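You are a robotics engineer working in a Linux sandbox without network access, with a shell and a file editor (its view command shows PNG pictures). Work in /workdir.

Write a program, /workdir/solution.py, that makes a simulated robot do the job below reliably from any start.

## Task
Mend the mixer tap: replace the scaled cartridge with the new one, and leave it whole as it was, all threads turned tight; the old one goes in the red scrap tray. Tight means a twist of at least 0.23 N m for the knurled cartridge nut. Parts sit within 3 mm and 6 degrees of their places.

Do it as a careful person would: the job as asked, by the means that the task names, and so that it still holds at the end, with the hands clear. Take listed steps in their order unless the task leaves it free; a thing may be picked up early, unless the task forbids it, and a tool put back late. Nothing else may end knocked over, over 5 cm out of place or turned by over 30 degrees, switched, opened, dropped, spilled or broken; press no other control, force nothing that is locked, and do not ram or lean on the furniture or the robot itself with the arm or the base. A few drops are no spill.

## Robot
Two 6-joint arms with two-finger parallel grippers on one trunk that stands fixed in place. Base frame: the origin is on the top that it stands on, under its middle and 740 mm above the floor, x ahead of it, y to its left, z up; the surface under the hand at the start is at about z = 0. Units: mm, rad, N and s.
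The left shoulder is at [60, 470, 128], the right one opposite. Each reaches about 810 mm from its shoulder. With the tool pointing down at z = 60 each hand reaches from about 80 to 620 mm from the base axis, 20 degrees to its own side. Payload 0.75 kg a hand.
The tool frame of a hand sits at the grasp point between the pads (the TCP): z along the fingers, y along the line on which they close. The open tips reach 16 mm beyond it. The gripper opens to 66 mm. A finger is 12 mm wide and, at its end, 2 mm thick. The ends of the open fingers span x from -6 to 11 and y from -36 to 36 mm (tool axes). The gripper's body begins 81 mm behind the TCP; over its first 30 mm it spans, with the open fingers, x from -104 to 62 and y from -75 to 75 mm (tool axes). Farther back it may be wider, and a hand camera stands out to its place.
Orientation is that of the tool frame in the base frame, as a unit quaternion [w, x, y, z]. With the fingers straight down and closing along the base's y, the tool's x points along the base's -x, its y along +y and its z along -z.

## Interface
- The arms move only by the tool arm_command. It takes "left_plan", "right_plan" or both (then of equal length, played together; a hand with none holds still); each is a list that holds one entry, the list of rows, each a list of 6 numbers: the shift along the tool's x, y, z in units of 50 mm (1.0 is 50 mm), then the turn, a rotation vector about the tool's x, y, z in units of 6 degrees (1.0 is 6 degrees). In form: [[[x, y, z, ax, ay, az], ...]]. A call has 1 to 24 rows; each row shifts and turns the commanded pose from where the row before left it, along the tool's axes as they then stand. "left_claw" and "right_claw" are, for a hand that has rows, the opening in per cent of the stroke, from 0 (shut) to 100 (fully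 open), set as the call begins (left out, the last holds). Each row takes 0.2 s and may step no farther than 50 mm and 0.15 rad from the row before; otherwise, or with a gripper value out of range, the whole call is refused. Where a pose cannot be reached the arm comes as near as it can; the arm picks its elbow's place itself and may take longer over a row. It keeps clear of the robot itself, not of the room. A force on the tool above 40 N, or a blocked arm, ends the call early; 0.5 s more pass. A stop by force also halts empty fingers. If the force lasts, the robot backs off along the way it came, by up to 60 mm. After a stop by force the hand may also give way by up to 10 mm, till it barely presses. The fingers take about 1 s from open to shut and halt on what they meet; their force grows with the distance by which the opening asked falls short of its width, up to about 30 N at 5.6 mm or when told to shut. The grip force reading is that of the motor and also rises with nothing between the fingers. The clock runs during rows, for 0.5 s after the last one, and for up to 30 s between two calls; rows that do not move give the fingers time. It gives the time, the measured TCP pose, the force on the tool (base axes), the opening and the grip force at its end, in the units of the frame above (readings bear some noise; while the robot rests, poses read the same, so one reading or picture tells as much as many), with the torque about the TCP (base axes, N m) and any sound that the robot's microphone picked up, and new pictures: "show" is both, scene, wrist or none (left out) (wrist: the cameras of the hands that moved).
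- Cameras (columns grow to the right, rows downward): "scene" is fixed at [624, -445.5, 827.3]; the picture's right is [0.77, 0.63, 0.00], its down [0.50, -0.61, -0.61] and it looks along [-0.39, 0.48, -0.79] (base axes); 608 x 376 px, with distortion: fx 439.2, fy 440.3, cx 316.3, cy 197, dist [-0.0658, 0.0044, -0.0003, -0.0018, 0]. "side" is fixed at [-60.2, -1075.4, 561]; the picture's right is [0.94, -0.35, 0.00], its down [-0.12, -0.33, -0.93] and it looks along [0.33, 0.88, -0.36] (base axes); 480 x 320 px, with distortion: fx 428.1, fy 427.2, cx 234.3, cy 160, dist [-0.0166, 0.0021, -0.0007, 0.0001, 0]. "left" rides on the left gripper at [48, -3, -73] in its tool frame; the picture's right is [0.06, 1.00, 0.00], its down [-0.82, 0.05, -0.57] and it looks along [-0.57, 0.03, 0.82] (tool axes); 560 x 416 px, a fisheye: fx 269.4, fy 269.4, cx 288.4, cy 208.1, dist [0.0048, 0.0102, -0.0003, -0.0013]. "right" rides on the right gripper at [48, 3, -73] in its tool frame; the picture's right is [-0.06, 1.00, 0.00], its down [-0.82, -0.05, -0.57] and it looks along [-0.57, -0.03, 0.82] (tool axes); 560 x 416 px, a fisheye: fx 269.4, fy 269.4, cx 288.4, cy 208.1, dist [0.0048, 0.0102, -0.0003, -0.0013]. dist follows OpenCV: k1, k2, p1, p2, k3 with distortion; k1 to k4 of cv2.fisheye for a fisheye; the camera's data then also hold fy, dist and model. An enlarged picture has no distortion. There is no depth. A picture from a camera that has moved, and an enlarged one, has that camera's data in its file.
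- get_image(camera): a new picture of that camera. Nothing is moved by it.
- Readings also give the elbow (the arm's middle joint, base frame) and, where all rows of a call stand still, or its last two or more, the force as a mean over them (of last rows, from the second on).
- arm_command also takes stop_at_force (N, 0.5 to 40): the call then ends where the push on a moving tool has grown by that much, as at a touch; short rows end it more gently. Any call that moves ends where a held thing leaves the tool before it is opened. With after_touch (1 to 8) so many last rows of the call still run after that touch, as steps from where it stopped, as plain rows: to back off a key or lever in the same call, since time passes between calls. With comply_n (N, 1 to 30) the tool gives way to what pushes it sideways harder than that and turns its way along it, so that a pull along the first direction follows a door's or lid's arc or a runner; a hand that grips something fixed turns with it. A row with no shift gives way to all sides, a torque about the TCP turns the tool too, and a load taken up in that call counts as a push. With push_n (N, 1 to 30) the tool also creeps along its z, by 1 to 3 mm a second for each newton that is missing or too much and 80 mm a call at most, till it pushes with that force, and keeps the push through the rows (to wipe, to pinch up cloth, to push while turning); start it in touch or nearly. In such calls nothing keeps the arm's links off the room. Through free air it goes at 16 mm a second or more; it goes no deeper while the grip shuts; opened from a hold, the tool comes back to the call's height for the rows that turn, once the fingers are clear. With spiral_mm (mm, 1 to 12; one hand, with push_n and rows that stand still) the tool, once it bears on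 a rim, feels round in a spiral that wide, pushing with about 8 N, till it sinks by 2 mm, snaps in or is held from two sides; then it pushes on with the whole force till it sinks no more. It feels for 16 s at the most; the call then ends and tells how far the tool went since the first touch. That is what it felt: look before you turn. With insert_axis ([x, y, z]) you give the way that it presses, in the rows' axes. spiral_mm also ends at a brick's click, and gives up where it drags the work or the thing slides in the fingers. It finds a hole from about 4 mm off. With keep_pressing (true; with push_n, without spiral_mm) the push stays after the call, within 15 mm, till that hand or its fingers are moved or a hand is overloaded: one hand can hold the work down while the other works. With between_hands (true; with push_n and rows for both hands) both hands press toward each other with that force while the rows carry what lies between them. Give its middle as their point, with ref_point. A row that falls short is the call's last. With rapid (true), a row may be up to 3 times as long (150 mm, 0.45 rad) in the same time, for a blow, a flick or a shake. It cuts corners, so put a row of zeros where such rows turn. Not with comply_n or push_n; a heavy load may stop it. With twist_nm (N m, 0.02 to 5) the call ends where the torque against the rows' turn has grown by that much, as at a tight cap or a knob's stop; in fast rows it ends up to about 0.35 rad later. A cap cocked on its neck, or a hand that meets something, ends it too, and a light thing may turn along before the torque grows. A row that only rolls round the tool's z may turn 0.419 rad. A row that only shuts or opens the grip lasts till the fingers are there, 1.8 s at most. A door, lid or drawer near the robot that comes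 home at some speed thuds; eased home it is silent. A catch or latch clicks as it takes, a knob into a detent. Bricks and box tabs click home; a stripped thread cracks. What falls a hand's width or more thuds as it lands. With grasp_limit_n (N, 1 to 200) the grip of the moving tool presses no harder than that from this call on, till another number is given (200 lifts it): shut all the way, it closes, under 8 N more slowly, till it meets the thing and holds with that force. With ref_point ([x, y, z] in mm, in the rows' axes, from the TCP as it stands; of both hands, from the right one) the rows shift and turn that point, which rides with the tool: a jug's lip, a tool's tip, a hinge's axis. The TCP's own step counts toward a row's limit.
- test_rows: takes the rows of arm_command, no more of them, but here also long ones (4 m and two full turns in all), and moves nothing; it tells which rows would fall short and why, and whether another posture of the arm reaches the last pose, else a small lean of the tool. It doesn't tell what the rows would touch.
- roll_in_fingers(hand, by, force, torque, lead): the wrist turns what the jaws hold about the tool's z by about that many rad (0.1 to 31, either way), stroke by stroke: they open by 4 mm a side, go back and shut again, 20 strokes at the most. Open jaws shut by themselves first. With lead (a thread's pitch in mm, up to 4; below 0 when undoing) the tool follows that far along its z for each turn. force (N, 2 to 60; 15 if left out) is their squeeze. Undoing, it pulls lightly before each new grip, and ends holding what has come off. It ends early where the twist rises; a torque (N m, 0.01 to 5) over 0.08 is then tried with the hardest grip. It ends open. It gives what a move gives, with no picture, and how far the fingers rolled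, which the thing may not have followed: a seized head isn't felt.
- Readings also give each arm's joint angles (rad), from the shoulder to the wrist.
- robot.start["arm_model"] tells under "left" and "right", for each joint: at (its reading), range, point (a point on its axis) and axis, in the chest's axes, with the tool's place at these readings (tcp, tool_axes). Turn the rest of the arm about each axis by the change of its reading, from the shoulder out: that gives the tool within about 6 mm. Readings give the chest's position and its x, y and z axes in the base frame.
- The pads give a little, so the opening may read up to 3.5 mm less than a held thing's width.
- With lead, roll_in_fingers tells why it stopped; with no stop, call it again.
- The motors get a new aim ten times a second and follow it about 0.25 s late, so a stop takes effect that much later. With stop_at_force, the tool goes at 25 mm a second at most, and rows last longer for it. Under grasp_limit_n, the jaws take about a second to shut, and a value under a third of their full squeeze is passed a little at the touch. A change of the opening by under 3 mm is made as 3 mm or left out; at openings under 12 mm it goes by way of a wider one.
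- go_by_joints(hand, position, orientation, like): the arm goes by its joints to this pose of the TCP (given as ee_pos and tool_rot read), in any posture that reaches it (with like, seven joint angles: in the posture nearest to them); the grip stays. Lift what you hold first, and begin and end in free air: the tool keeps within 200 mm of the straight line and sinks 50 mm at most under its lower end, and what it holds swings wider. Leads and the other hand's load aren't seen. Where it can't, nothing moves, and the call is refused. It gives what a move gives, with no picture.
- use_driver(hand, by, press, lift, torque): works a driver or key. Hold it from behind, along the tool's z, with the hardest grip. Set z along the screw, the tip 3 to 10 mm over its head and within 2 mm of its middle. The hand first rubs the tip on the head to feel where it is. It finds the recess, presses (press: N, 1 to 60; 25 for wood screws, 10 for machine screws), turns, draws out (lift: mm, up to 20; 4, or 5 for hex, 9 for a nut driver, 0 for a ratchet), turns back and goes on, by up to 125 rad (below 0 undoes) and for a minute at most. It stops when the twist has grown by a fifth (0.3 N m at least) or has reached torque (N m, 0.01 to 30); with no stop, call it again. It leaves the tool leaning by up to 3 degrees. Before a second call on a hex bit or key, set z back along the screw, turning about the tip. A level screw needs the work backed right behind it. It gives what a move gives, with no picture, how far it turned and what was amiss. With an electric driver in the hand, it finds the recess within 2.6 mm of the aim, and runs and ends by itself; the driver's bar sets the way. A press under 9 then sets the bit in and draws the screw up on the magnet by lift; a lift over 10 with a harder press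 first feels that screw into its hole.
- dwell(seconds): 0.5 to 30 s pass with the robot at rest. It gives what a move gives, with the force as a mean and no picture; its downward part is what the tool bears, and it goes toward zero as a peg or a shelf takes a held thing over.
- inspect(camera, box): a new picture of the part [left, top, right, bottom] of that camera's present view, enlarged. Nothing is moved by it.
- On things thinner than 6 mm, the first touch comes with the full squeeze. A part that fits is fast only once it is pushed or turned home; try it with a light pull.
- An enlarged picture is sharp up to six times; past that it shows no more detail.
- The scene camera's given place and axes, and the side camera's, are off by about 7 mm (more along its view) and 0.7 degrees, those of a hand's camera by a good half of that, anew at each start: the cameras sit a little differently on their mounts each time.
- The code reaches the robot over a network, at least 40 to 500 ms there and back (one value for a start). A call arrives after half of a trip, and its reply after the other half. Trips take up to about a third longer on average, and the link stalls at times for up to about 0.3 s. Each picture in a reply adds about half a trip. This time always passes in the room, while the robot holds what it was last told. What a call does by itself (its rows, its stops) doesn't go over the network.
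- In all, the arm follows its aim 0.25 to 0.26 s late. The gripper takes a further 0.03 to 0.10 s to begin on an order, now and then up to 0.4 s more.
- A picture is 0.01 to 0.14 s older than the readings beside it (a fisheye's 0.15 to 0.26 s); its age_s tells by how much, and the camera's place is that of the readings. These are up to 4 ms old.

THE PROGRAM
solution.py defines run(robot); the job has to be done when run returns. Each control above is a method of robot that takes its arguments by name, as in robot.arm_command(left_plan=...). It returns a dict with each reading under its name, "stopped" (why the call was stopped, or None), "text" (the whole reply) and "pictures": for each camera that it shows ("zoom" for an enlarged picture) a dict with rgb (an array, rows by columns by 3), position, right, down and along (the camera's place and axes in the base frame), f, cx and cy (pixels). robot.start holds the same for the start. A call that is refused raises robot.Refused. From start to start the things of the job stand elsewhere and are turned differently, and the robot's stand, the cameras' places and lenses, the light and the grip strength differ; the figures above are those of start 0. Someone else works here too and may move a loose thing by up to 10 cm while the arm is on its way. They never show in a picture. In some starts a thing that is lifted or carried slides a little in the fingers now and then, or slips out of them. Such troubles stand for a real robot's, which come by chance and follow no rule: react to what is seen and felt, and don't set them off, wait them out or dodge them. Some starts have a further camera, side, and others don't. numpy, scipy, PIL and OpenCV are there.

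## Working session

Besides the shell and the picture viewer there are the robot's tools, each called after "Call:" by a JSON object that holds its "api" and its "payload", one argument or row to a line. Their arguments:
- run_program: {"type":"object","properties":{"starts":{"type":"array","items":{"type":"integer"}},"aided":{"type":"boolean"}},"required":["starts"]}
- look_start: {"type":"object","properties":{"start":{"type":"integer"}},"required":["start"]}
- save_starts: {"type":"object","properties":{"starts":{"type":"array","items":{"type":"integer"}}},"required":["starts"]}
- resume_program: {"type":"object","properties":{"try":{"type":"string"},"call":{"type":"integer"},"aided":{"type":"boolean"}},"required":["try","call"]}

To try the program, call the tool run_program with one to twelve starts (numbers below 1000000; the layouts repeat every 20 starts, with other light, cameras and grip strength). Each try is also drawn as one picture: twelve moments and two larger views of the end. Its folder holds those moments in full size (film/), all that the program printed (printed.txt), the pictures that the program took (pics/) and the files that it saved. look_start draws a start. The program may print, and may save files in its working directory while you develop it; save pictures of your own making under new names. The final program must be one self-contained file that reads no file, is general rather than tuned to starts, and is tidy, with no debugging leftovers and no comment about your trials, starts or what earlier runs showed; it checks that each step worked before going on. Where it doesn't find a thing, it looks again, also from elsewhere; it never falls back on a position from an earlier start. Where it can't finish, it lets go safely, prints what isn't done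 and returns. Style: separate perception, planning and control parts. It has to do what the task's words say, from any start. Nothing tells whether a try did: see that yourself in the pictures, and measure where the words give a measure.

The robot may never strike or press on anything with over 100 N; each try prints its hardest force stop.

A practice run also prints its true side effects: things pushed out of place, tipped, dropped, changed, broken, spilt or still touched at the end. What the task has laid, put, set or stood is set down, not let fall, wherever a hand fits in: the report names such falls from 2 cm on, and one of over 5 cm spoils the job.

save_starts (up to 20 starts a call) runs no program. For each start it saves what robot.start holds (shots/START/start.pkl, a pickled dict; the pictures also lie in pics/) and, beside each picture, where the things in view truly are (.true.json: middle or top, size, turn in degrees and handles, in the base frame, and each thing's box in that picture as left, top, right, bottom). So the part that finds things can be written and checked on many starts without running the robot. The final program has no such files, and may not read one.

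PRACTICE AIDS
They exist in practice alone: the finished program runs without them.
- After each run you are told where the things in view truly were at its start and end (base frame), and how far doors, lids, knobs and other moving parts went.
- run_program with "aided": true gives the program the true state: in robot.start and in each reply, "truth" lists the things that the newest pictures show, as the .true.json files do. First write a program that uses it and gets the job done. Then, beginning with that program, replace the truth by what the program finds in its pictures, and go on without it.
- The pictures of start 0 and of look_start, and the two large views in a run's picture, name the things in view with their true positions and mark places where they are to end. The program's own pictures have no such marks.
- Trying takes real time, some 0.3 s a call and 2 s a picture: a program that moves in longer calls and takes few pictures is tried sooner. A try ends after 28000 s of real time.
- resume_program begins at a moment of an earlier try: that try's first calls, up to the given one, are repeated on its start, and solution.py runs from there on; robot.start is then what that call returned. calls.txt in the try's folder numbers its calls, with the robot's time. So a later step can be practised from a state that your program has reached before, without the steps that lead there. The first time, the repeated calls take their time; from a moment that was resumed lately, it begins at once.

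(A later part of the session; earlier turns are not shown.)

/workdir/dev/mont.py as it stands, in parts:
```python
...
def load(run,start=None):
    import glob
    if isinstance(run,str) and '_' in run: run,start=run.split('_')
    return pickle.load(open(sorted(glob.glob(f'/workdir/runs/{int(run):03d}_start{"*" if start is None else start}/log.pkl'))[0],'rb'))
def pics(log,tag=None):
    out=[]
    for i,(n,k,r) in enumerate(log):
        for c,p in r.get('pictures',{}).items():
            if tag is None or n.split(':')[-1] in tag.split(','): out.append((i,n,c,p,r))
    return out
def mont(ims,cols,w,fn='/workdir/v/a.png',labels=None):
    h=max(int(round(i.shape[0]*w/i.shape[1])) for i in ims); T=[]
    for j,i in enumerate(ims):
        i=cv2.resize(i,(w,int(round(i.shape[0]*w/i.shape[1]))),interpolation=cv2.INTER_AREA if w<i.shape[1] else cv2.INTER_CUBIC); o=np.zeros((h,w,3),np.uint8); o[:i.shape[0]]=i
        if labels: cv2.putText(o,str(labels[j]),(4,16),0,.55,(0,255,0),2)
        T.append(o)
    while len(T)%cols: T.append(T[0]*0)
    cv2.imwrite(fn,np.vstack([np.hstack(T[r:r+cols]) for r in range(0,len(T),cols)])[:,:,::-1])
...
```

```bash
cd /workdir/src; cat t_dim.py e16.py; cat ../runs/021_start16/printed.txt | head -80; cat ../shots/16/pics/000_scene.true.json | head -120
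```

```text
import sys; sys.path.insert(0,'../dev')
exec(''.join(open(f).read() for f in('a_geo.py','b_see.py','b_shapes.py')))
from mont import load,mont,pics
np.set_printoptions(precision=2,suppress=True,linewidth=200)
def overlay(pic,camera,targets,things,scale=1,gamma=.8):
    v=View(pic); im=cv2.resize(np.clip(255*(pic['rgb']/255)**gamma,0,255).astype(np.uint8),None,fx=scale,fy=scale,interpolation=cv2.INTER_CUBIC)
    for t in targets:
        for e,_ in visible_edges(t,camera,things):
            uv=v.project(carry(inverse(camera.placed)@t.placed,e[:,0]))
            for u in uv[v.shows(uv)]: cv2.circle(im,tuple(np.round(((u+.5)*scale-.5)*8).astype(int).tolist()),9,(0,255,0),-1,cv2.LINE_AA,3)
    return im
def setup(run,i,parts):
    L=load(run); r=L[i][2]; h,T,M=r['est']; hand=Thing('hand',Shape(),T); cam=Thing('cam',Shape(),M,hand); tap=Thing('tap',TAP); board=Thing('board',BOARD)
    th=[Thing(n,s,frame(turn([0,0,np.radians(y)]),p)) for n,s,p,y in parts]
    j=max(k for k in range(i) if L[k][0].startswith('get_image') and L[k][1]['camera']==h); wide=L[j][2]['pictures'][h]; z=r['pictures']['zoom']
    return hand,cam,board,tap,th,z,(wide if np.allclose(wide['position'],z['position'],atol=.3) else None)
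P6=lambda a,b,c=0,d=0:np.array([a,a,b,c,c,d])
CASES=[(16,17,[('c',CARTRIDGE,[-3,172,9],12)]),(16,36,[('c',CARTRIDGE,[.5,1,152],0)]),(16,59,[('n',NUT,[42,128,9],0)]),(16,74,[('n',NUT,[-1.5,2,176],0),('c',CARTRIDGE,[0,0,101],0)]),(18,25,[('v',COVER,[-98,127,9],0)]),(18,70,[('l',LEVER,[-54,280,9],1)]),(14,18,[('c',CARTRIDGE,[0,0,101],0)]),(18,94,[('l',LEVER,[0,-1,165],0)])]
if __name__=='__main__':
    ims=[]
    for run,i,parts in CASES:
        hand,cam,board,tap,th,z,wide=setup(run,i,parts); things=[board,tap]+th
        f=fit(cam,[View(z)],th[:1],things,{th[0]:P6(2,.01 if parts[0][2][2]==9 else 2,0,.03)},[.03,.015,.008,.004])
        print(run,i,th[0].pose[:3,3],f[th[0]])
        ims.append(overlay(z,cam,[tap]+th,things))
    mont(ims,4,480)
def run(robot):
    L,R=both(robot); O=np.zeros(3)
    def on(P,z,yaw,o=2.5): a=np.radians(yaw); return down(np.array(P)+[o*np.cos(a),o*np.sin(a),z],yaw)
    def shot(h,P,tag):
        v=View(h.pic(tag)); T,f,sd=locate2([v],h.true(),h.mount,h.reading('opening'),spread=(3,.015)); h.err=gap(T,h.read()); LOG[-1][2]['est']=(h.side,T,h.mount); h.zoom(P,55,tag)
    def orbit(P,tag,z,views):
        for yaw,lean,back in views:
            T=down(P,yaw,-lean); T[:3,3]=np.add(P,[0,0,z])-T[:3,2]*back-T[:3,0]*(8 if lean else 0); L.to(T); shot(L,np.add(P,[0,0,z-15]),tag)
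    V=[(30,0,45),(-150,0,45),(-105,35,50),(-60,60,50),(-15,35,50)]
    def park(P,z,yaw):
        L.to(on(O,205,yaw),pace=6); L.to(on(P,205,yaw)); L.to(on(P,z+22,yaw)); L.sink(on(P,z,yaw),quiet=True,tol=3); L.claw(100); L.to(on(P,205,yaw))
    try:
        R.to(down([-90,-330,230],0)); L.to(on(O,215,0)); orbit(O,'s0',162,V); L.to(on(O,205,0)); shot(L,[0,0,150],'s0'); L.sink(on(O,167,0),quiet=True); L.claw(0); park([-60,270,0],30,0); L.to(on(O,205,0))
        orbit(O,'s1',159,V); L.to(on(O,190,0)); L.sink(on(O,138,0),quiet=True); L.claw(0); park([-90,125,0],39,0); L.to(on(O,205,0))
        orbit(O,'s2',159,V); L.to(on(O,175,-60)); shot(L,[0,0,135],'s2')
        for k in range(4):
            L.claw(78); L.roll(L.joints[5]+2.7,pace=.4); yaw=np.degrees(np.arctan2(-L.true()[1,0],-L.true()[0,0])); L.sink(on(O,133+k*1.3,yaw),quiet=True); L.claw(0); L.pr()
            for j in range(3):
                L.roll(-1.8,.43,pace=.2,ref_point=[2.5,0,0]); L.pr()
        tr(L.zoom([0,0,135],40),'nut','basin'); yaw=np.degrees(np.arctan2(-L.true()[1,0],-L.true()[0,0])); park([55,110,0],33,yaw); L.to(on(O,205,0))
        orbit(O,'s3',159,V); L.to(on(O,190,0),claw=45); L.sink(on(O,161,0),quiet=True); L.claw(0); park([70,260,0],68,0); L.to(on(O,205,0))
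        orbit(O,'s4',125,V); L.to(on(O,205,0)); W=[(30,0,45),(-150,0,45),(-60,50,60)]
        for P,t,z in (([55,110,0],'nut',35),([-3,172,0],'new',67),([-90,125,0],'cover',45),([-60,270,0],'lever',45)):
            L.to(on(P,205 if t=='nut' else 140,0)); orbit(np.array(P),t,z+(20 if t!='new' else 0),W)
    finally: stash()
 113 [ -1.9   1.8 133. ] F [4.5, -8.2, -0.7] Tz 0.06 o 39.6 q6 -2.676 
 114 [ -0.7  -0.1 134.6] F [-3.0, 7.0, -3.5] Tz -0.05 o 39.6 q6 -0.888 
 115 [  4.3   2.4 134.8] F [1.1, 0.4, -1.3] Tz -0.02 o 39.6 q6 0.908 
 116 [  2.3   5.4 135. ] F [0.2, 1.2, -0.2] Tz -0.11 o 39.6 q6 2.712 
 127 [  1.8   3.9 132.6] F [2.9, -5.5, 0.9] Tz 0.06 o 39.6 q6 -2.702 
 128 [  2.3   2.2 133. ] F [-8.9, 16.3, -2.2] Tz -0.08 o 39.3 q6 -0.916 
 129 [  3.6   2.7 133.3] F [0.6, -2.4, 1.4] Tz -0.09 o 39.3 q6 0.869 
 130 [  2.6   4.3 133.8] F [5.6, -8.9, 3.8] Tz -0.01 o 39.3 q6 2.683 
 135 [  2.2   3.3 135.9] F [-3.3, 7.3, 0.6] Tz -0.05 o 39.3 q6 -2.688 
 136 [  2.6   2.2 136.3] F [-7.8, 17.5, -0.5] Tz -0.09 o 39.3 q6 -0.895 
 137 [  3.8   2.6 136.5] F [-2.4, 5.3, 5.8] Tz -0.1 o 39.3 q6 0.895 
 138 [  2.8   3.7 136.7] F [3.8, -4.1, 6.5] Tz -0.06 o 39.3 q6 2.697 
 142 [  1.5   3.5 134.1] F [0.8, 0.8, 1.7] Tz 0.03 o 39.6 q6 -2.686 
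 143 [  2.    1.1 134.4] F [-6.7, 15.6, 0.0] Tz -0.06 o 39.6 q6 -0.894 
 144 [  4.5   2.  134.9] F [2.8, -1.1, 3.4] Tz 0.04 o 39.6 q6 0.904 
 145 [  2.8   3.8 134.8] F [6.5, -8.0, 8.6] Tz -0.01 o 39.6 q6 2.7 
    knurled cartridge nut [323.0, 32.0, 126.0] [41.0, 40.0, 26.0] 67.0 1 [112.0, 139.0]
    basin mixer tap [294.0, 31.0, 63.0] [150.0, 167.0, 108.0] -87.0 0 [9.0, 117.0]
{"time_s": 0.0, "things": [{"name": "new cartridge", "centre": [317.0, 202.0, 38.0], "size": [25.0, 25.0, 58.0], "yaw": -78.0, "tilt": 0, "foot_top_z": [9.0, 67.0], "box": [246, 158, 258, 172]}, {"name": "cartridge cover", "centre": [320.0, 30.0, 124.0], "size": [48.0, 48.0, 34.0], "yaw": -90.0, "tilt": 0, "foot_top_z": [107.0, 141.0], "box": [314, 157, 336, 178]}, {"name": "mixer lever", "centre": [291.0, 30.0, 156.0], "size": [40.0, 98.0, 22.0], "yaw": -90.0, "tilt": 0, "foot_top_z": [145.0, 167.0], "box": [315, 150, 335, 197]}, {"name": "mixer scrap", "top": [255.0, -175.0, 13.0], "size": [104.0, 79.0], "yaw": -90.0}, {"name": "basin mixer tap", "centre": [292.0, 30.0, 63.0], "size": [150.0, 167.0, 108.0], "yaw": -90.0, "tilt": 0, "foot_top_z": [9.0, 117.0], "box": [288, 150, 357, 220]}, {"name": "red scrap tray", "centre": [255.0, -175.0, 20.0], "size": [110.0, 85.0, 22.0], "yaw": -90.0, "tilt": 0, "foot_top_z": [9.0, 31.0], "box": [379, 198, 430, 241]}, {"name": "grey work board", "centre": [310.0, 30.0, 11.0], "size": [660.0, 280.0, 22.0], "yaw": -90.0, "tilt": 0, "foot_top_z": [0.0, 22.0], "box": [175, 116, 464, 265]}, {"name": "tap leaflet", "centre": [591.0, 32.0, 133.0], "size": [420.0, 193.0, 265.0], "yaw": -90.0, "tilt": 0, "foot_top_z": [0.0, 265.0], "box": [251, -7, 458, 121]}]}
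```

```bash
cd /workdir/dev; python3 -c "
import mont
L=mont.load('021_16')
for p in mont.pics(L): print(p[0],p[1],p[2],p[3]['rgb'].shape,'est' in p[4], 'truth' in p[4])
" | awk '{printf "%s; ", $0}'; python3 mont.py 21 s0,s1 5 400
```

```text
0 start scene (376, 608, 3) False True; 0 start right (416, 560, 3) False True; 0 start left (416, 560, 3) False True; 0 start side (320, 480, 3) False True; 4 get_image:s0 left (416, 560, 3) True True; 5 inspect:s0 zoom (560, 560, 3) True True; 7 get_image:s0 left (416, 560, 3) True True; 8 inspect:s0 zoom (560, 560, 3) True True; 10 get_image:s0 left (416, 560, 3) True True; 11 inspect:s0 zoom (560, 560, 3) True True; 13 get_image:s0 left (416, 560, 3) True True; 14 inspect:s0 zoom (560, 560, 3) True True; 16 get_image:s0 left (416, 560, 3) True True; 17 inspect:s0 zoom (560, 560, 3) True True; 19 get_image:s0 left (416, 560, 3) True True; 20 inspect:s0 zoom (560, 560, 3) True True; 46 get_image:s1 left (416, 560, 3) True True; 47 inspect:s1 zoom (560, 560, 3) True True; 49 get_image:s1 left (416, 560, 3) True True; 50 inspect:s1 zoom (560, 560, 3) True True; 52 get_image:s1 left (416, 560, 3) True True; 53 inspect:s1 zoom (560, 560, 3) True True; 55 get_image:s1 left (416, 560, 3) True True; 56 inspect:s1 zoom (560, 560, 3) True True; 58 get_image:s1 left (416, 560, 3) True True; 59 inspect:s1 zoom (560, 560, 3) True True; 85 get_image:s2 left (416, 560, 3) True True; 86 inspect:s2 zoom (560, 560, 3) True True; 88 get_image:s2 left (416, 560, 3) True True; 89 inspect:s2 zoom (560, 560, 3) True True; 91 get_image:s2 left (416, 560, 3) True True; 92 inspect:s2 zoom (560, 560, 3) True True; 94 get_image:s2 left (416, 560, 3) True True; 95 inspect:s2 zoom (560, 560, 3) True True; 97 get_image:s2 left (416, 560, 3) True True; 98 inspect:s2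 zoom (560, 560, 3) True True; 100 get_image:s2 left (416, 560, 3) True True; 101 inspect:s2 zoom (560, 560, 3) True True; 146 inspect:z zoom (560, 560, 3) True True; 160 get_image:s3 left (416, 560, 3) True True; 161 inspect:s3 zoom (560, 560, 3) True True; 163 get_image:s3 left (416, 560, 3) True True; 164 inspect:s3 zoom (560, 560, 3) True True; 166 get_image:s3 left (416, 560, 3) True True; 167 inspect:s3 zoom (560, 560, 3) True True; 169 get_image:s3 left (416, 560, 3) True True; 170 inspect:s3 zoom (560, 560, 3) True True; 172 get_image:s3 left (416, 560, 3) True True; 173 inspect:s3 zoom (560, 560, 3) True True; 199 get_image:s4 left (416, 560, 3) True True; 200 inspect:s4 zoom (560, 560, 3) True True; 202 get_image:s4 left (416, 560, 3) True True; 203 inspect:s4 zoom (560, 560, 3) True True; 205 get_image:s4 left (416, 560, 3) True True; 206 inspect:s4 zoom (560, 560, 3) True True; 208 get_image:s4 left (416, 560, 3) True True; 209 inspect:s4 zoom (560, 560, 3) True True; 211 get_image:s4 left (416, 560, 3) True True; 212 inspect:s4 zoom (560, 560, 3) True True; 216 get_image:nut left (416, 560, 3) True True; 217 inspect:nut zoom (560, 560, 3) True True; 219 get_image:nut left (416, 560, 3) True True; 220 inspect:nut zoom (560, 560, 3) True True; 222 get_image:nut left (416, 560, 3) True True; 223 inspect:nut zoom (560, 560, 3) True True; 226 get_image:new left (416, 560, 3) True True; 227 inspect:new zoom (560, 560, 3) True True; 229 get_image:new left (416, 560, 3) True True; 230 inspect:new zoom (560, 560, 3) True True; 232 get_image:new left (416, 560, 3) True True; 233 inspect:new zoom (560, 560, 3) True True; 236 get_image:cover left (416, 560, 3) True True; 237 inspect:cover zoom (560, 560, 3) True True; 239 get_image:cover left (416, 560, 3) True True; 240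 inspect:cover zoom (560, 560, 3) True True; 242 get_image:cover left (416, 560, 3) True True; 243 inspect:cover zoom (560, 560, 3) True True; 246 get_image:lever left (416, 560, 3) True True; 247 inspect:lever zoom (560, 560, 3) True True; 249 get_image:lever left (416, 560, 3) True True; 250 inspect:lever zoom (560, 560, 3) True True; 252 get_image:lever left (416, 560, 3) True True; 253 inspect:lever zoom (560, 560, 3) True True; 
```

View /workdir/v/a.png

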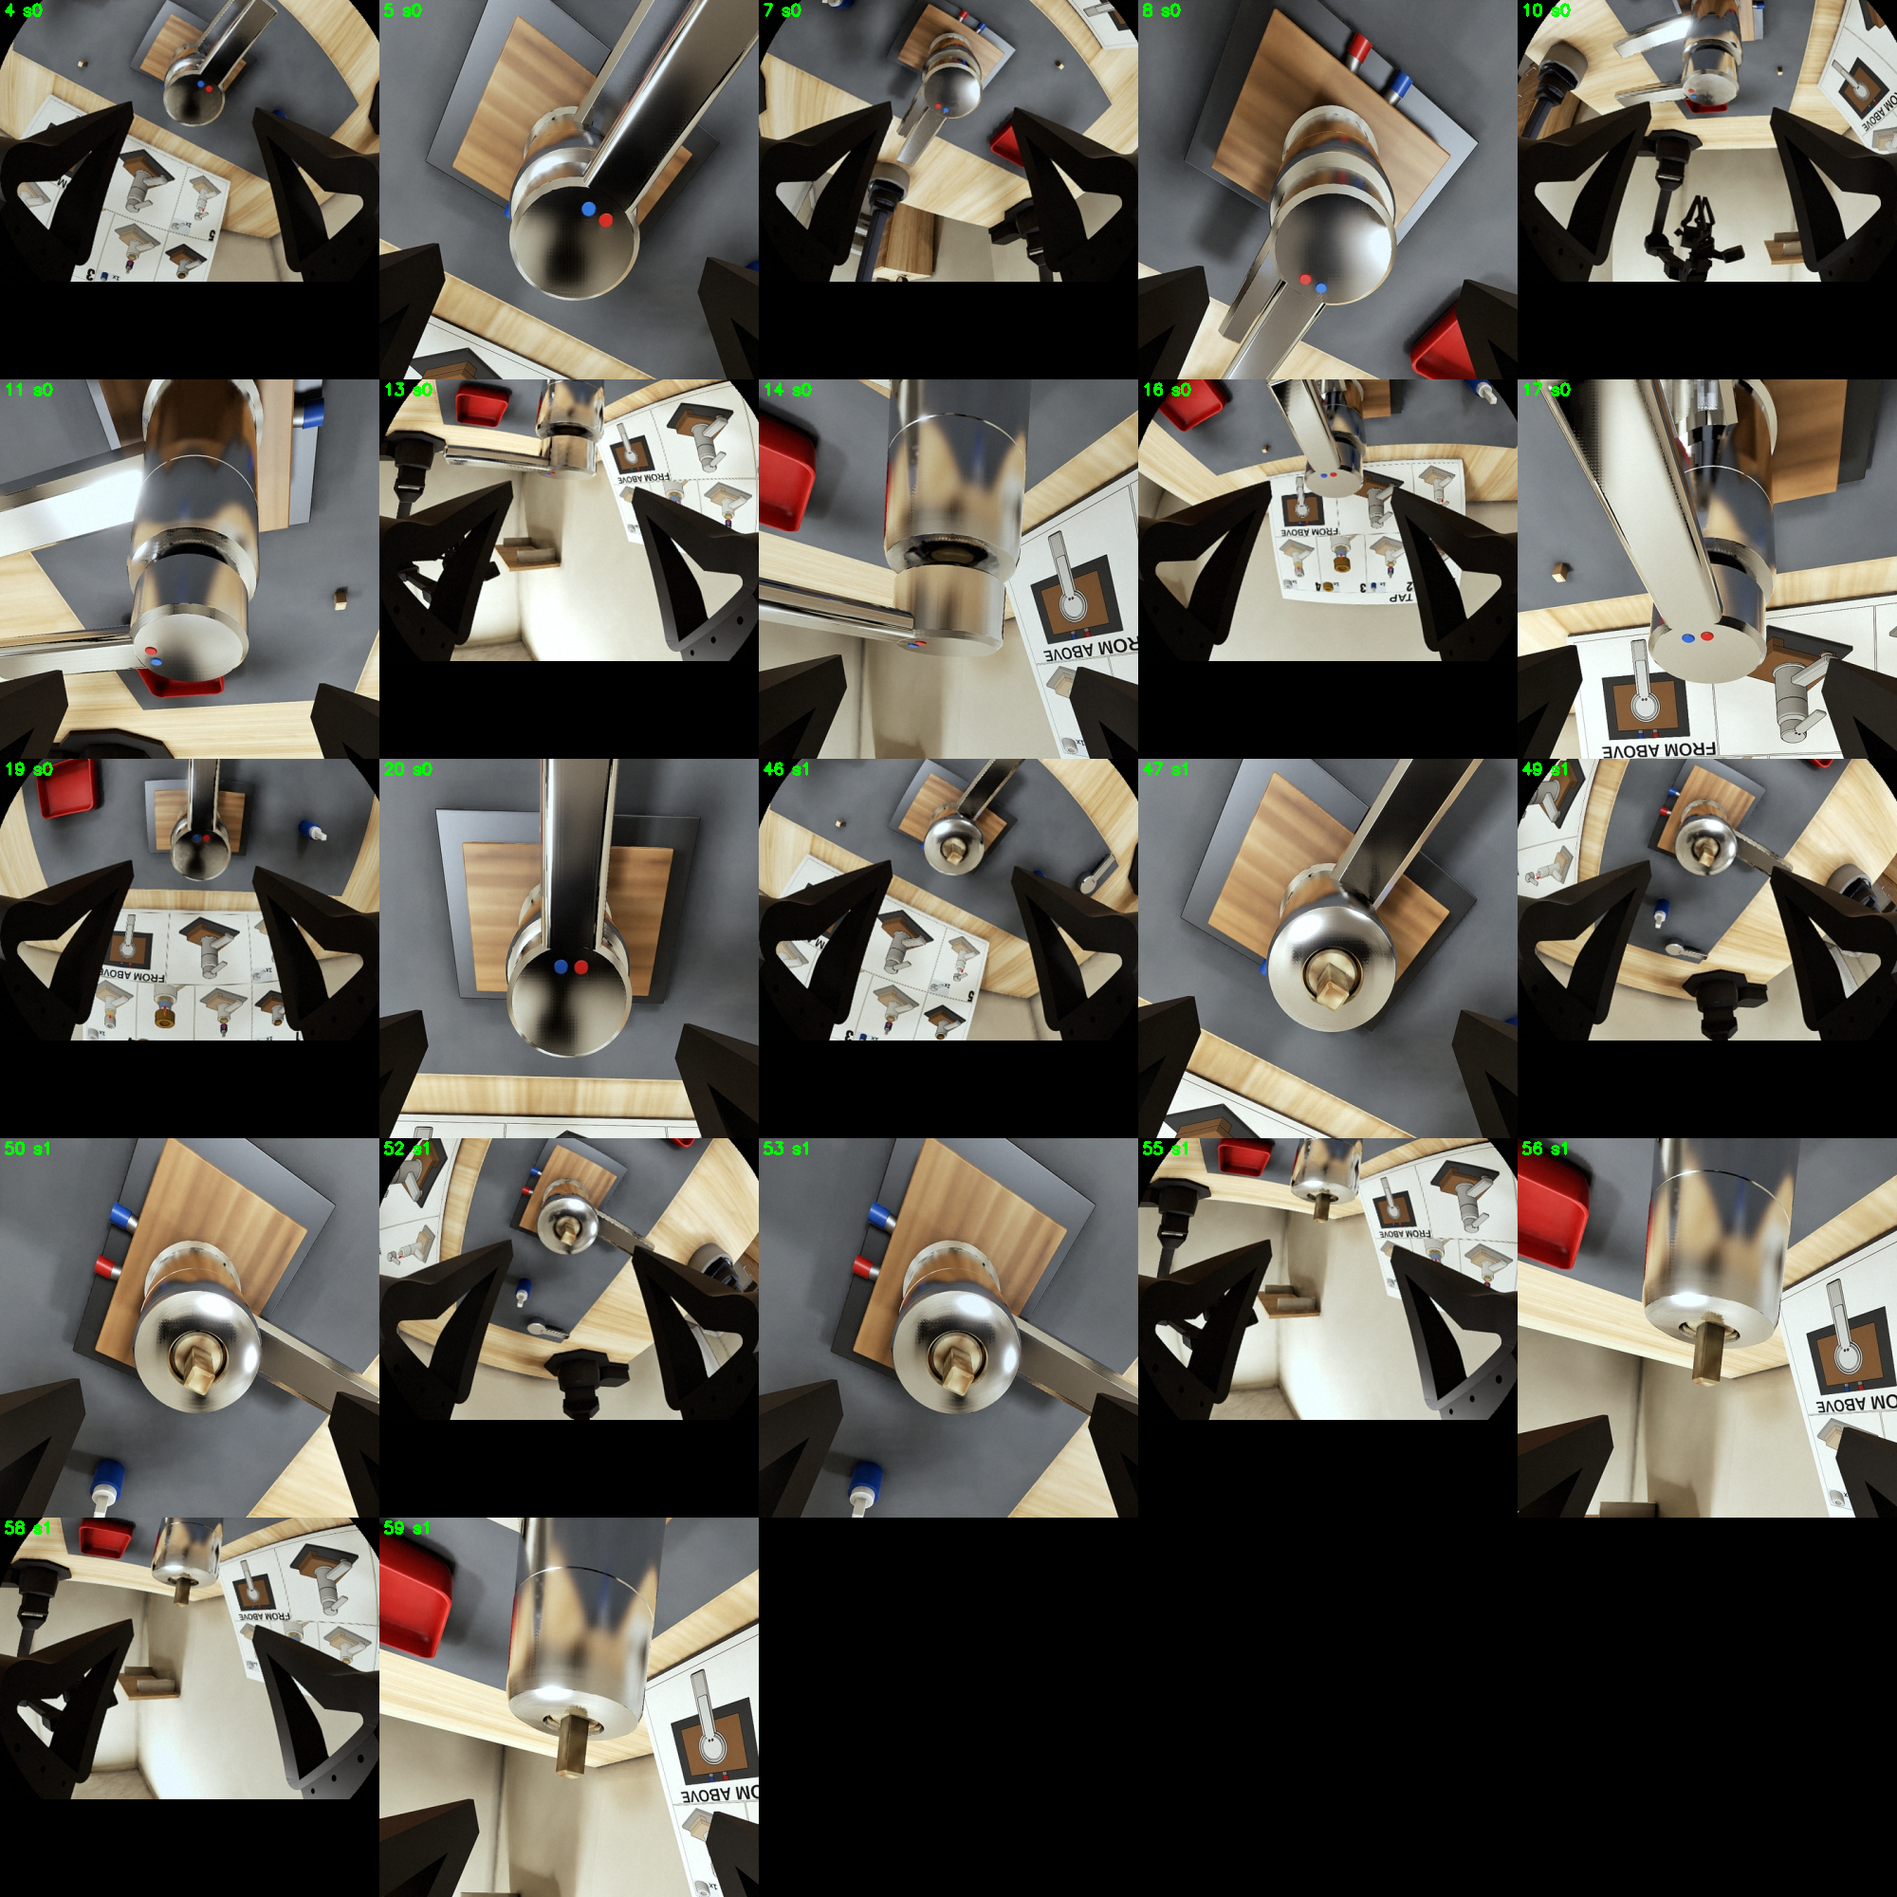

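```bash
cd /workdir/dev; python3 -c "
import mont
L=mont.load('021_16')
P=[p for p in mont.pics(L,'s2,s3,s4,nut,new,cover,lever') if p[2]=='zoom']
mont.mont([p[3]['rgb'] for p in P],7,280,labels=[f'{p[0]} {p[1].split(\":\")[-1]}' for p in P])
for i in (48,51,54,57): print(i,L[i][0],L[i][2]['stopped'],[l for l in L[i][2]['text'].split('\n') if not l.startswith(('left_','right_','chest','clock'))][:4])
"
```

```text
48 arm_command: None ['left hand out of reach, approached as far as the arm can: row 12 (row 12: joint 6 at its end (1 is at the shoulder); short by 1.0 mm and 0.087 rad)', "left joints allow a turn about the tool's z of: [6.109, 0.0]"]
51 arm_command: None ['left hand out of reach, approached as far as the arm can: row 1 (row 1: joint 6 at its end (1 is at the shoulder); short by 8.0 mm and 0.105 rad)', "left joints allow a turn about the tool's z of: [6.109, 0.0]"]
54 arm_command: None ["left joints allow a turn about the tool's z of: [4.712, -1.745]"]
57 arm_command: None ["left hand out of reach, approached as far as the arm can: row 1 (row 1: the arm can't take that pose from this posture; short by 7.0 mm and 0.087 rad)", "left joints allow a turn about the tool's z of: [5.061, -1.571]"]
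```

View /workdir/v/a.png

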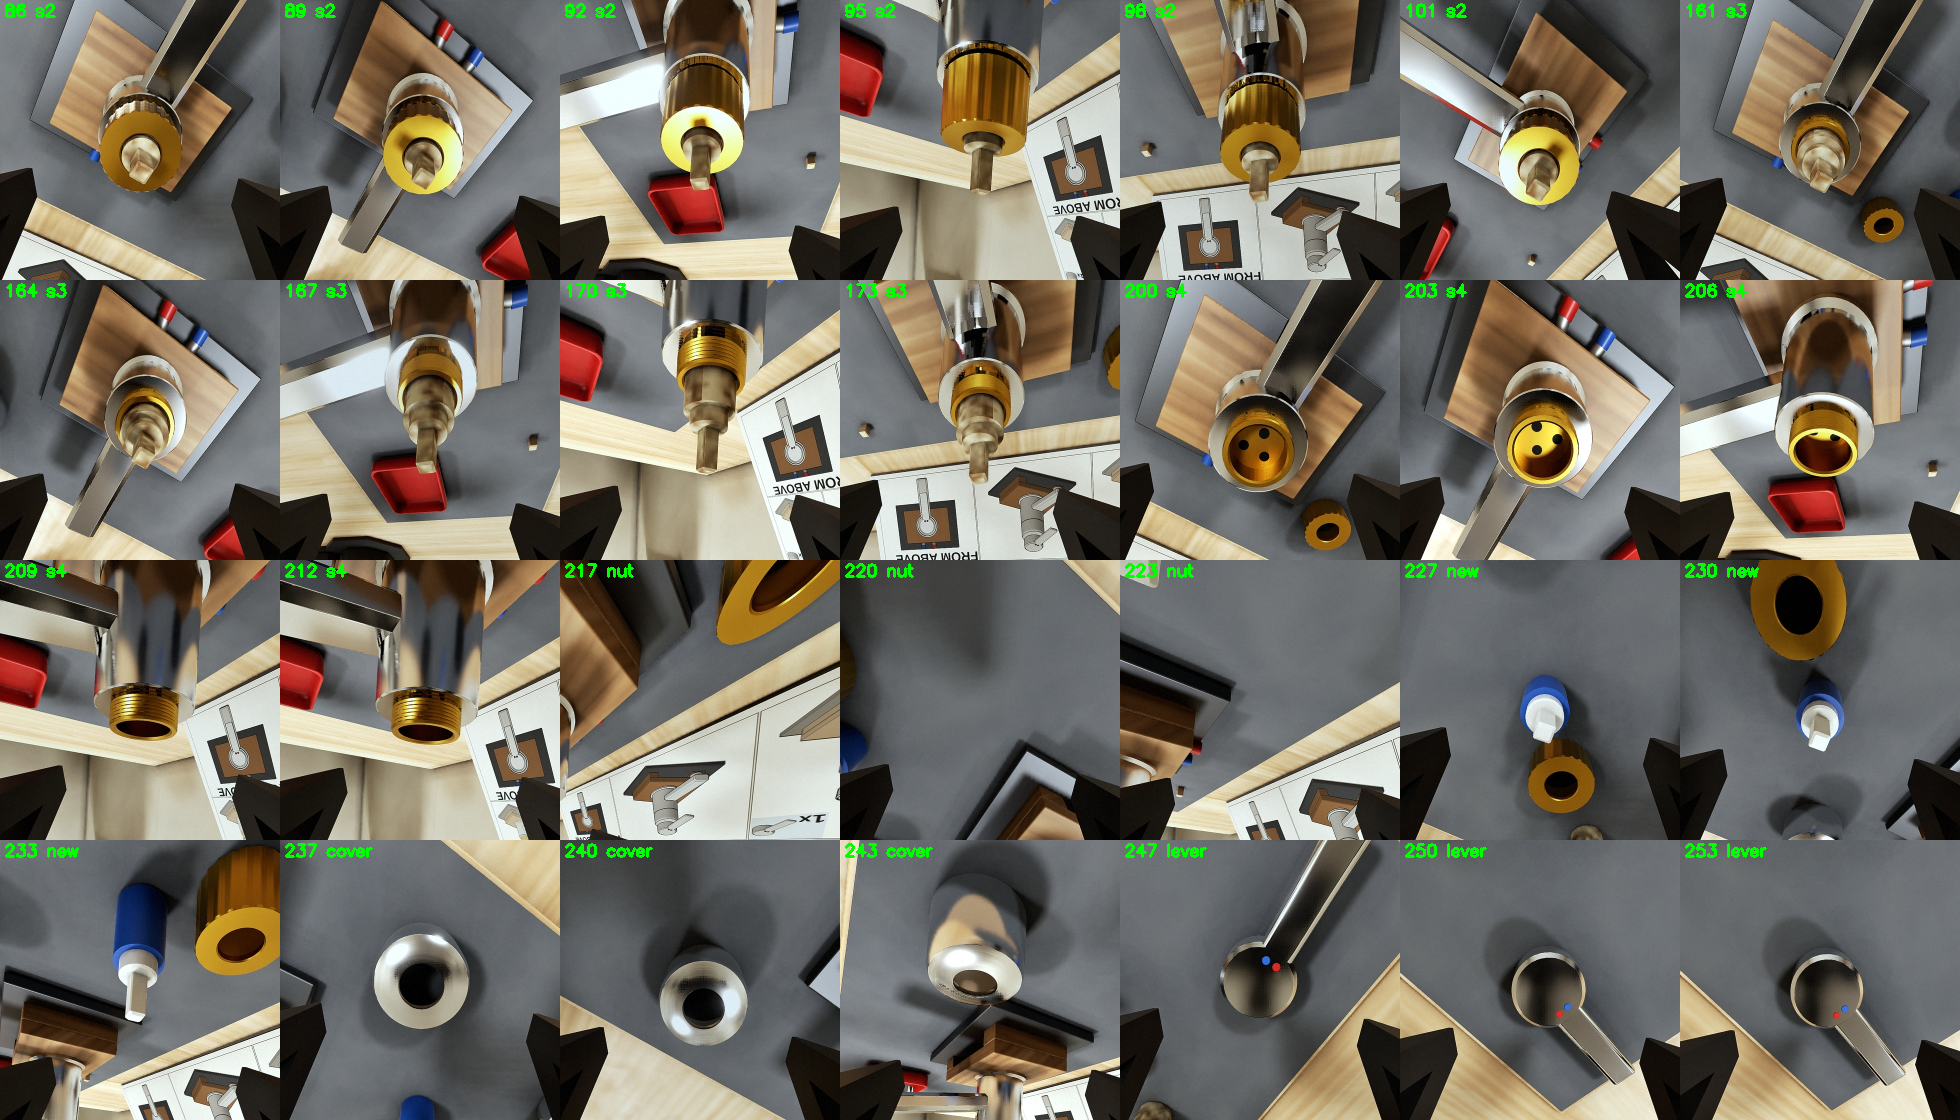

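```bash
cd /workdir/dev; python3 -c "
import mont
L=mont.load('021_16')
last={}
for i,(n,k,r) in enumerate(L):
    for t in r.get('truth',[]):
        v=(tuple(t.get('centre',t.get('top'))),t.get('yaw'),t.get('tilt'))
        if last.get(t['name'])!=v: print(i,t['name'],v,t['size'],r['left_ee_pos']); last[t['name']]=v
"
```

```text
0 new cartridge ((317.0, 202.0, 38.0), -78.0, 0) [25.0, 25.0, 58.0] [305.9, 178.0, 293.6]
0 cartridge cover ((320.0, 30.0, 124.0), -90.0, 0) [48.0, 48.0, 34.0] [305.9, 178.0, 293.6]
0 mixer lever ((291.0, 30.0, 156.0), -90.0, 0) [40.0, 98.0, 22.0] [305.9, 178.0, 293.6]
0 mixer scrap ((255.0, -175.0, 13.0), -90.0, None) [104.0, 79.0] [305.9, 178.0, 293.6]
0 basin mixer tap ((292.0, 30.0, 63.0), -90.0, 0) [150.0, 167.0, 108.0] [305.9, 178.0, 293.6]
0 red scrap tray ((255.0, -175.0, 20.0), -90.0, 0) [110.0, 85.0, 22.0] [305.9, 178.0, 293.6]
0 grey work board ((310.0, 30.0, 11.0), -90.0, 0) [660.0, 280.0, 22.0] [305.9, 178.0, 293.6]
0 tap leaflet ((591.0, 32.0, 133.0), -90.0, 0) [420.0, 193.0, 265.0] [305.9, 178.0, 293.6]Traceback (most recent call last):
  File "<string>", line 8, in <module>
    if last.get(t['name'])!=v: print(i,t['name'],v,t['size'],r['left_ee_pos']); last[t['name']]=v
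                                                             ~^^^^^^^^^^^^^^^
KeyError: 'left_ee_pos'
```

```bash
cd /workdir/dev; python3 -c "
import mont
L=mont.load('021_16')
last={}
for i,(n,k,r) in enumerate(L):
    for t in r.get('truth',[]):
        v=(tuple(t.get('centre',t.get('top'))),t.get('yaw'),t.get('tilt'))
        if last.get(t['name'])!=v and i: print(i,t['name'],v,t['size'])
        last[t['name']]=v
for i in range(212,218): print(i,L[i][0],L[i][2].get('left_ee_pos'))
"
```

```text
14 scaled cartridge ((320.0, 30.0, 130.0), -90.0, 0) [25.0, 25.0, 58.0]
32 mixer lever ((289.0, 30.0, 192.0), -90.0, 1) [40.0, 98.0, 22.0]
33 mixer lever ((227.0, 298.0, 196.0), -90.0, 4) [40.0, 98.0, 22.0]
34 mixer lever ((232.0, 295.0, 36.0), -89.0, 3) [40.0, 98.0, 22.0]
35 mixer lever ((228.0, 298.0, 31.0), -89.0, 3) [40.0, 98.0, 22.0]
36 mixer lever ((228.0, 298.0, 27.0), -89.0, 3) [40.0, 98.0, 22.0]
37 mixer lever ((229.0, 296.0, 24.0), -90.0, 3) [40.0, 98.0, 22.0]
38 mixer lever ((229.0, 297.0, 20.0), -89.0, 3) [40.0, 98.0, 22.0]
39 mixer lever ((229.0, 297.0, 20.0), -89.0, 0) [40.0, 98.0, 22.0]
46 knurled cartridge nut ((320.0, 30.0, 121.0), -90.0, 0) [41.0, 40.0, 26.0]
62 cartridge cover ((319.0, 29.0, 124.0), -88.0, 0) [48.0, 48.0, 34.0]
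71 cartridge cover ((321.0, 29.0, 124.0), -90.0, 0) [48.0, 48.0, 34.0]
72 cartridge cover ((317.0, 24.0, 196.0), -91.0, 2) [48.0, 48.0, 34.0]
73 cartridge cover ((228.0, 152.0, 198.0), -90.0, 2) [48.0, 48.0, 34.0]
74 cartridge cover ((228.0, 150.0, 52.0), -89.0, 1) [48.0, 48.0, 34.0]
75 cartridge cover ((227.0, 152.0, 47.0), -89.0, 1) [48.0, 48.0, 34.0]
76 cartridge cover ((227.0, 152.0, 43.0), -89.0, 2) [48.0, 48.0, 34.0]
77 cartridge cover ((227.0, 151.0, 39.0), -89.0, 2) [48.0, 48.0, 34.0]
78 cartridge cover ((227.0, 152.0, 35.0), -89.0, 2) [48.0, 48.0, 34.0]
79 cartridge cover ((227.0, 151.0, 31.0), -89.0, 2) [48.0, 48.0, 34.0]
80 cartridge cover ((227.0, 152.0, 28.0), -89.0, 2) [48.0, 48.0, 34.0]
81 cartridge cover ((228.0, 152.0, 26.0), -90.0, 0) [48.0, 48.0, 34.0]
114 knurled cartridge nut ((320.0, 32.0, 122.0), 14.0, 1) [41.0, 40.0, 26.0]
114 scaled cartridge ((320.0, 32.0, 131.0), -88.0, 1) [25.0, 25.0, 58.0]
114 basin mixer tap ((293.0, 31.0, 63.0), -88.0, 1) [150.0, 167.0, 108.0]
115 knurled cartridge nut ((321.0, 32.0, 122.0), 118.0, 1) [41.0, 40.0, 26.0]
115 scaled cartridge ((321.0, 32.0, 130.0), -87.0, 1) [25.0, 25.0, 58.0]
115 basin mixer tap ((294.0, 31.0, 63.0), -87.0, 1) [150.0, 167.0, 108.0]
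116 knurled cartridge nut ((323.0, 32.0, 122.0), -138.0, 0) [41.0, 40.0, 26.0]
116 scaled cartridge ((323.0, 32.0, 130.0), -87.0, 0) [25.0, 25.0, 58.0]
116 basin mixer tap ((294.0, 31.0, 63.0), -87.0, 0) [150.0, 167.0, 108.0]
118 knurled cartridge nut ((323.0, 32.0, 122.0), -140.0, 0) [41.0, 40.0, 26.0]
127 knurled cartridge nut ((323.0, 32.0, 122.0), -142.0, 0) [41.0, 40.0, 26.0]
128 knurled cartridge nut ((323.0, 32.0, 123.0), -38.0, 0) [41.0, 40.0, 26.0]
128 scaled cartridge ((322.0, 32.0, 130.0), -87.0, 0) [25.0, 25.0, 58.0]
129 knurled cartridge nut ((323.0, 32.0, 123.0), 65.0, 0) [41.0, 40.0, 26.0]
129 scaled cartridge ((323.0, 32.0, 130.0), -87.0, 0) [25.0, 25.0, 58.0]
130 knurled cartridge nut ((323.0, 32.0, 124.0), 169.0, 0) [41.0, 40.0, 26.0]
135 knurled cartridge nut ((323.0, 32.0, 124.0), 168.0, 0) [41.0, 40.0, 26.0]
136 knurled cartridge nut ((323.0, 32.0, 124.0), -89.0, 0) [41.0, 40.0, 26.0]
137 cartridge cover ((228.0, 151.0, 26.0), -90.0, 0) [48.0, 48.0, 34.0]
137 knurled cartridge nut ((323.0, 32.0, 125.0), 14.0, 0) [41.0, 40.0, 26.0]
138 knurled cartridge nut ((323.0, 32.0, 125.0), 118.0, 0) [41.0, 40.0, 26.0]
142 knurled cartridge nut ((323.0, 32.0, 125.0), 117.0, 0) [41.0, 40.0, 26.0]
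143 knurled cartridge nut ((323.0, 32.0, 125.0), -140.0, 0) [41.0, 40.0, 26.0]
144 knurled cartridge nut ((323.0, 32.0, 126.0), -36.0, 0) [41.0, 40.0, 26.0]
145 knurled cartridge nut ((323.0, 32.0, 126.0), 66.0, 1) [41.0, 40.0, 26.0]
146 knurled cartridge nut ((323.0, 32.0, 126.0), 67.0, 1) [41.0, 40.0, 26.0]
147 knurled cartridge nut ((317.0, 30.0, 198.0), 66.0, 1) [41.0, 40.0, 26.0]
148 knurled cartridge nut ((377.0, 140.0, 196.0), 66.0, 1) [41.0, 40.0, 26.0]
149 knurled cartridge nut ((375.0, 138.0, 49.0), 67.0, 1) [41.0, 40.0, 26.0]
150 knurled cartridge nut ((375.0, 139.0, 44.0), 67.0, 1) [41.0, 40.0, 26.0]
151 knurled cartridge nut ((374.0, 139.0, 40.0), 67.0, 1) [41.0, 40.0, 26.0]
152 knurled cartridge nut ((374.0, 140.0, 33.0), 68.0, 1) [41.0, 40.0, 26.0]
153 knurled cartridge nut ((375.0, 140.0, 30.0), 67.0, 2) [41.0, 40.0, 26.0]
154 knurled cartridge nut ((375.0, 140.0, 27.0), 67.0, 2) [41.0, 40.0, 26.0]
155 knurled cartridge nut ((374.0, 140.0, 23.0), 67.0, 1) [41.0, 40.0, 26.0]
156 knurled cartridge nut ((374.0, 140.0, 22.0), 67.0, 0) [41.0, 40.0, 26.0]
185 scaled cartridge ((323.0, 32.0, 130.0), -91.0, 1) [25.0, 25.0, 58.0]
186 scaled cartridge ((320.0, 30.0, 178.0), -91.0, 2) [25.0, 25.0, 58.0]
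187 scaled cartridge ((392.0, 287.0, 177.0), -91.0, 2) [25.0, 25.0, 58.0]
188 scaled cartridge ((394.0, 287.0, 62.0), -90.0, 1) [25.0, 25.0, 58.0]
189 scaled cartridge ((393.0, 287.0, 57.0), -90.0, 1) [25.0, 25.0, 58.0]
190 scaled cartridge ((393.0, 288.0, 53.0), -90.0, 1) [25.0, 25.0, 58.0]
191 scaled cartridge ((393.0, 287.0, 48.0), -90.0, 1) [25.0, 25.0, 58.0]
192 scaled cartridge ((392.0, 288.0, 45.0), -89.0, 1) [25.0, 25.0, 58.0]
193 scaled cartridge ((392.0, 287.0, 41.0), -89.0, 1) [25.0, 25.0, 58.0]
194 scaled cartridge ((392.0, 287.0, 38.0), -90.0, 1) [25.0, 25.0, 58.0]
195 scaled cartridge ((392.0, 287.0, 38.0), -90.0, 0) [25.0, 25.0, 58.0]
218 knurled cartridge nut ((364.0, 180.0, 22.0), 67.0, 0) [41.0, 40.0, 26.0]
219 knurled cartridge nut ((353.0, 224.0, 22.0), 67.0, 0) [41.0, 40.0, 26.0]
220 knurled cartridge nut ((351.0, 234.0, 22.0), 67.0, 0) [41.0, 40.0, 26.0]
212 inspect:s4 None
213 arm_command: [302.4, 62.2, 154.0]
214 arm_command: [303.0, 62.5, 153.7]
215 arm_command: [303.5, 62.9, 153.5]
216 get_image:nut None
217 inspect:nut None
```

```bash
cd /workdir/dev; python3 -c "
import mont
L=mont.load('021_16')
I=[14,11,56,95,170,209]
mont.mont([L[i][2]['pictures']['zoom']['rgb'] for i in I],3,660,labels=I)
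"
```

```text
(no output)
```

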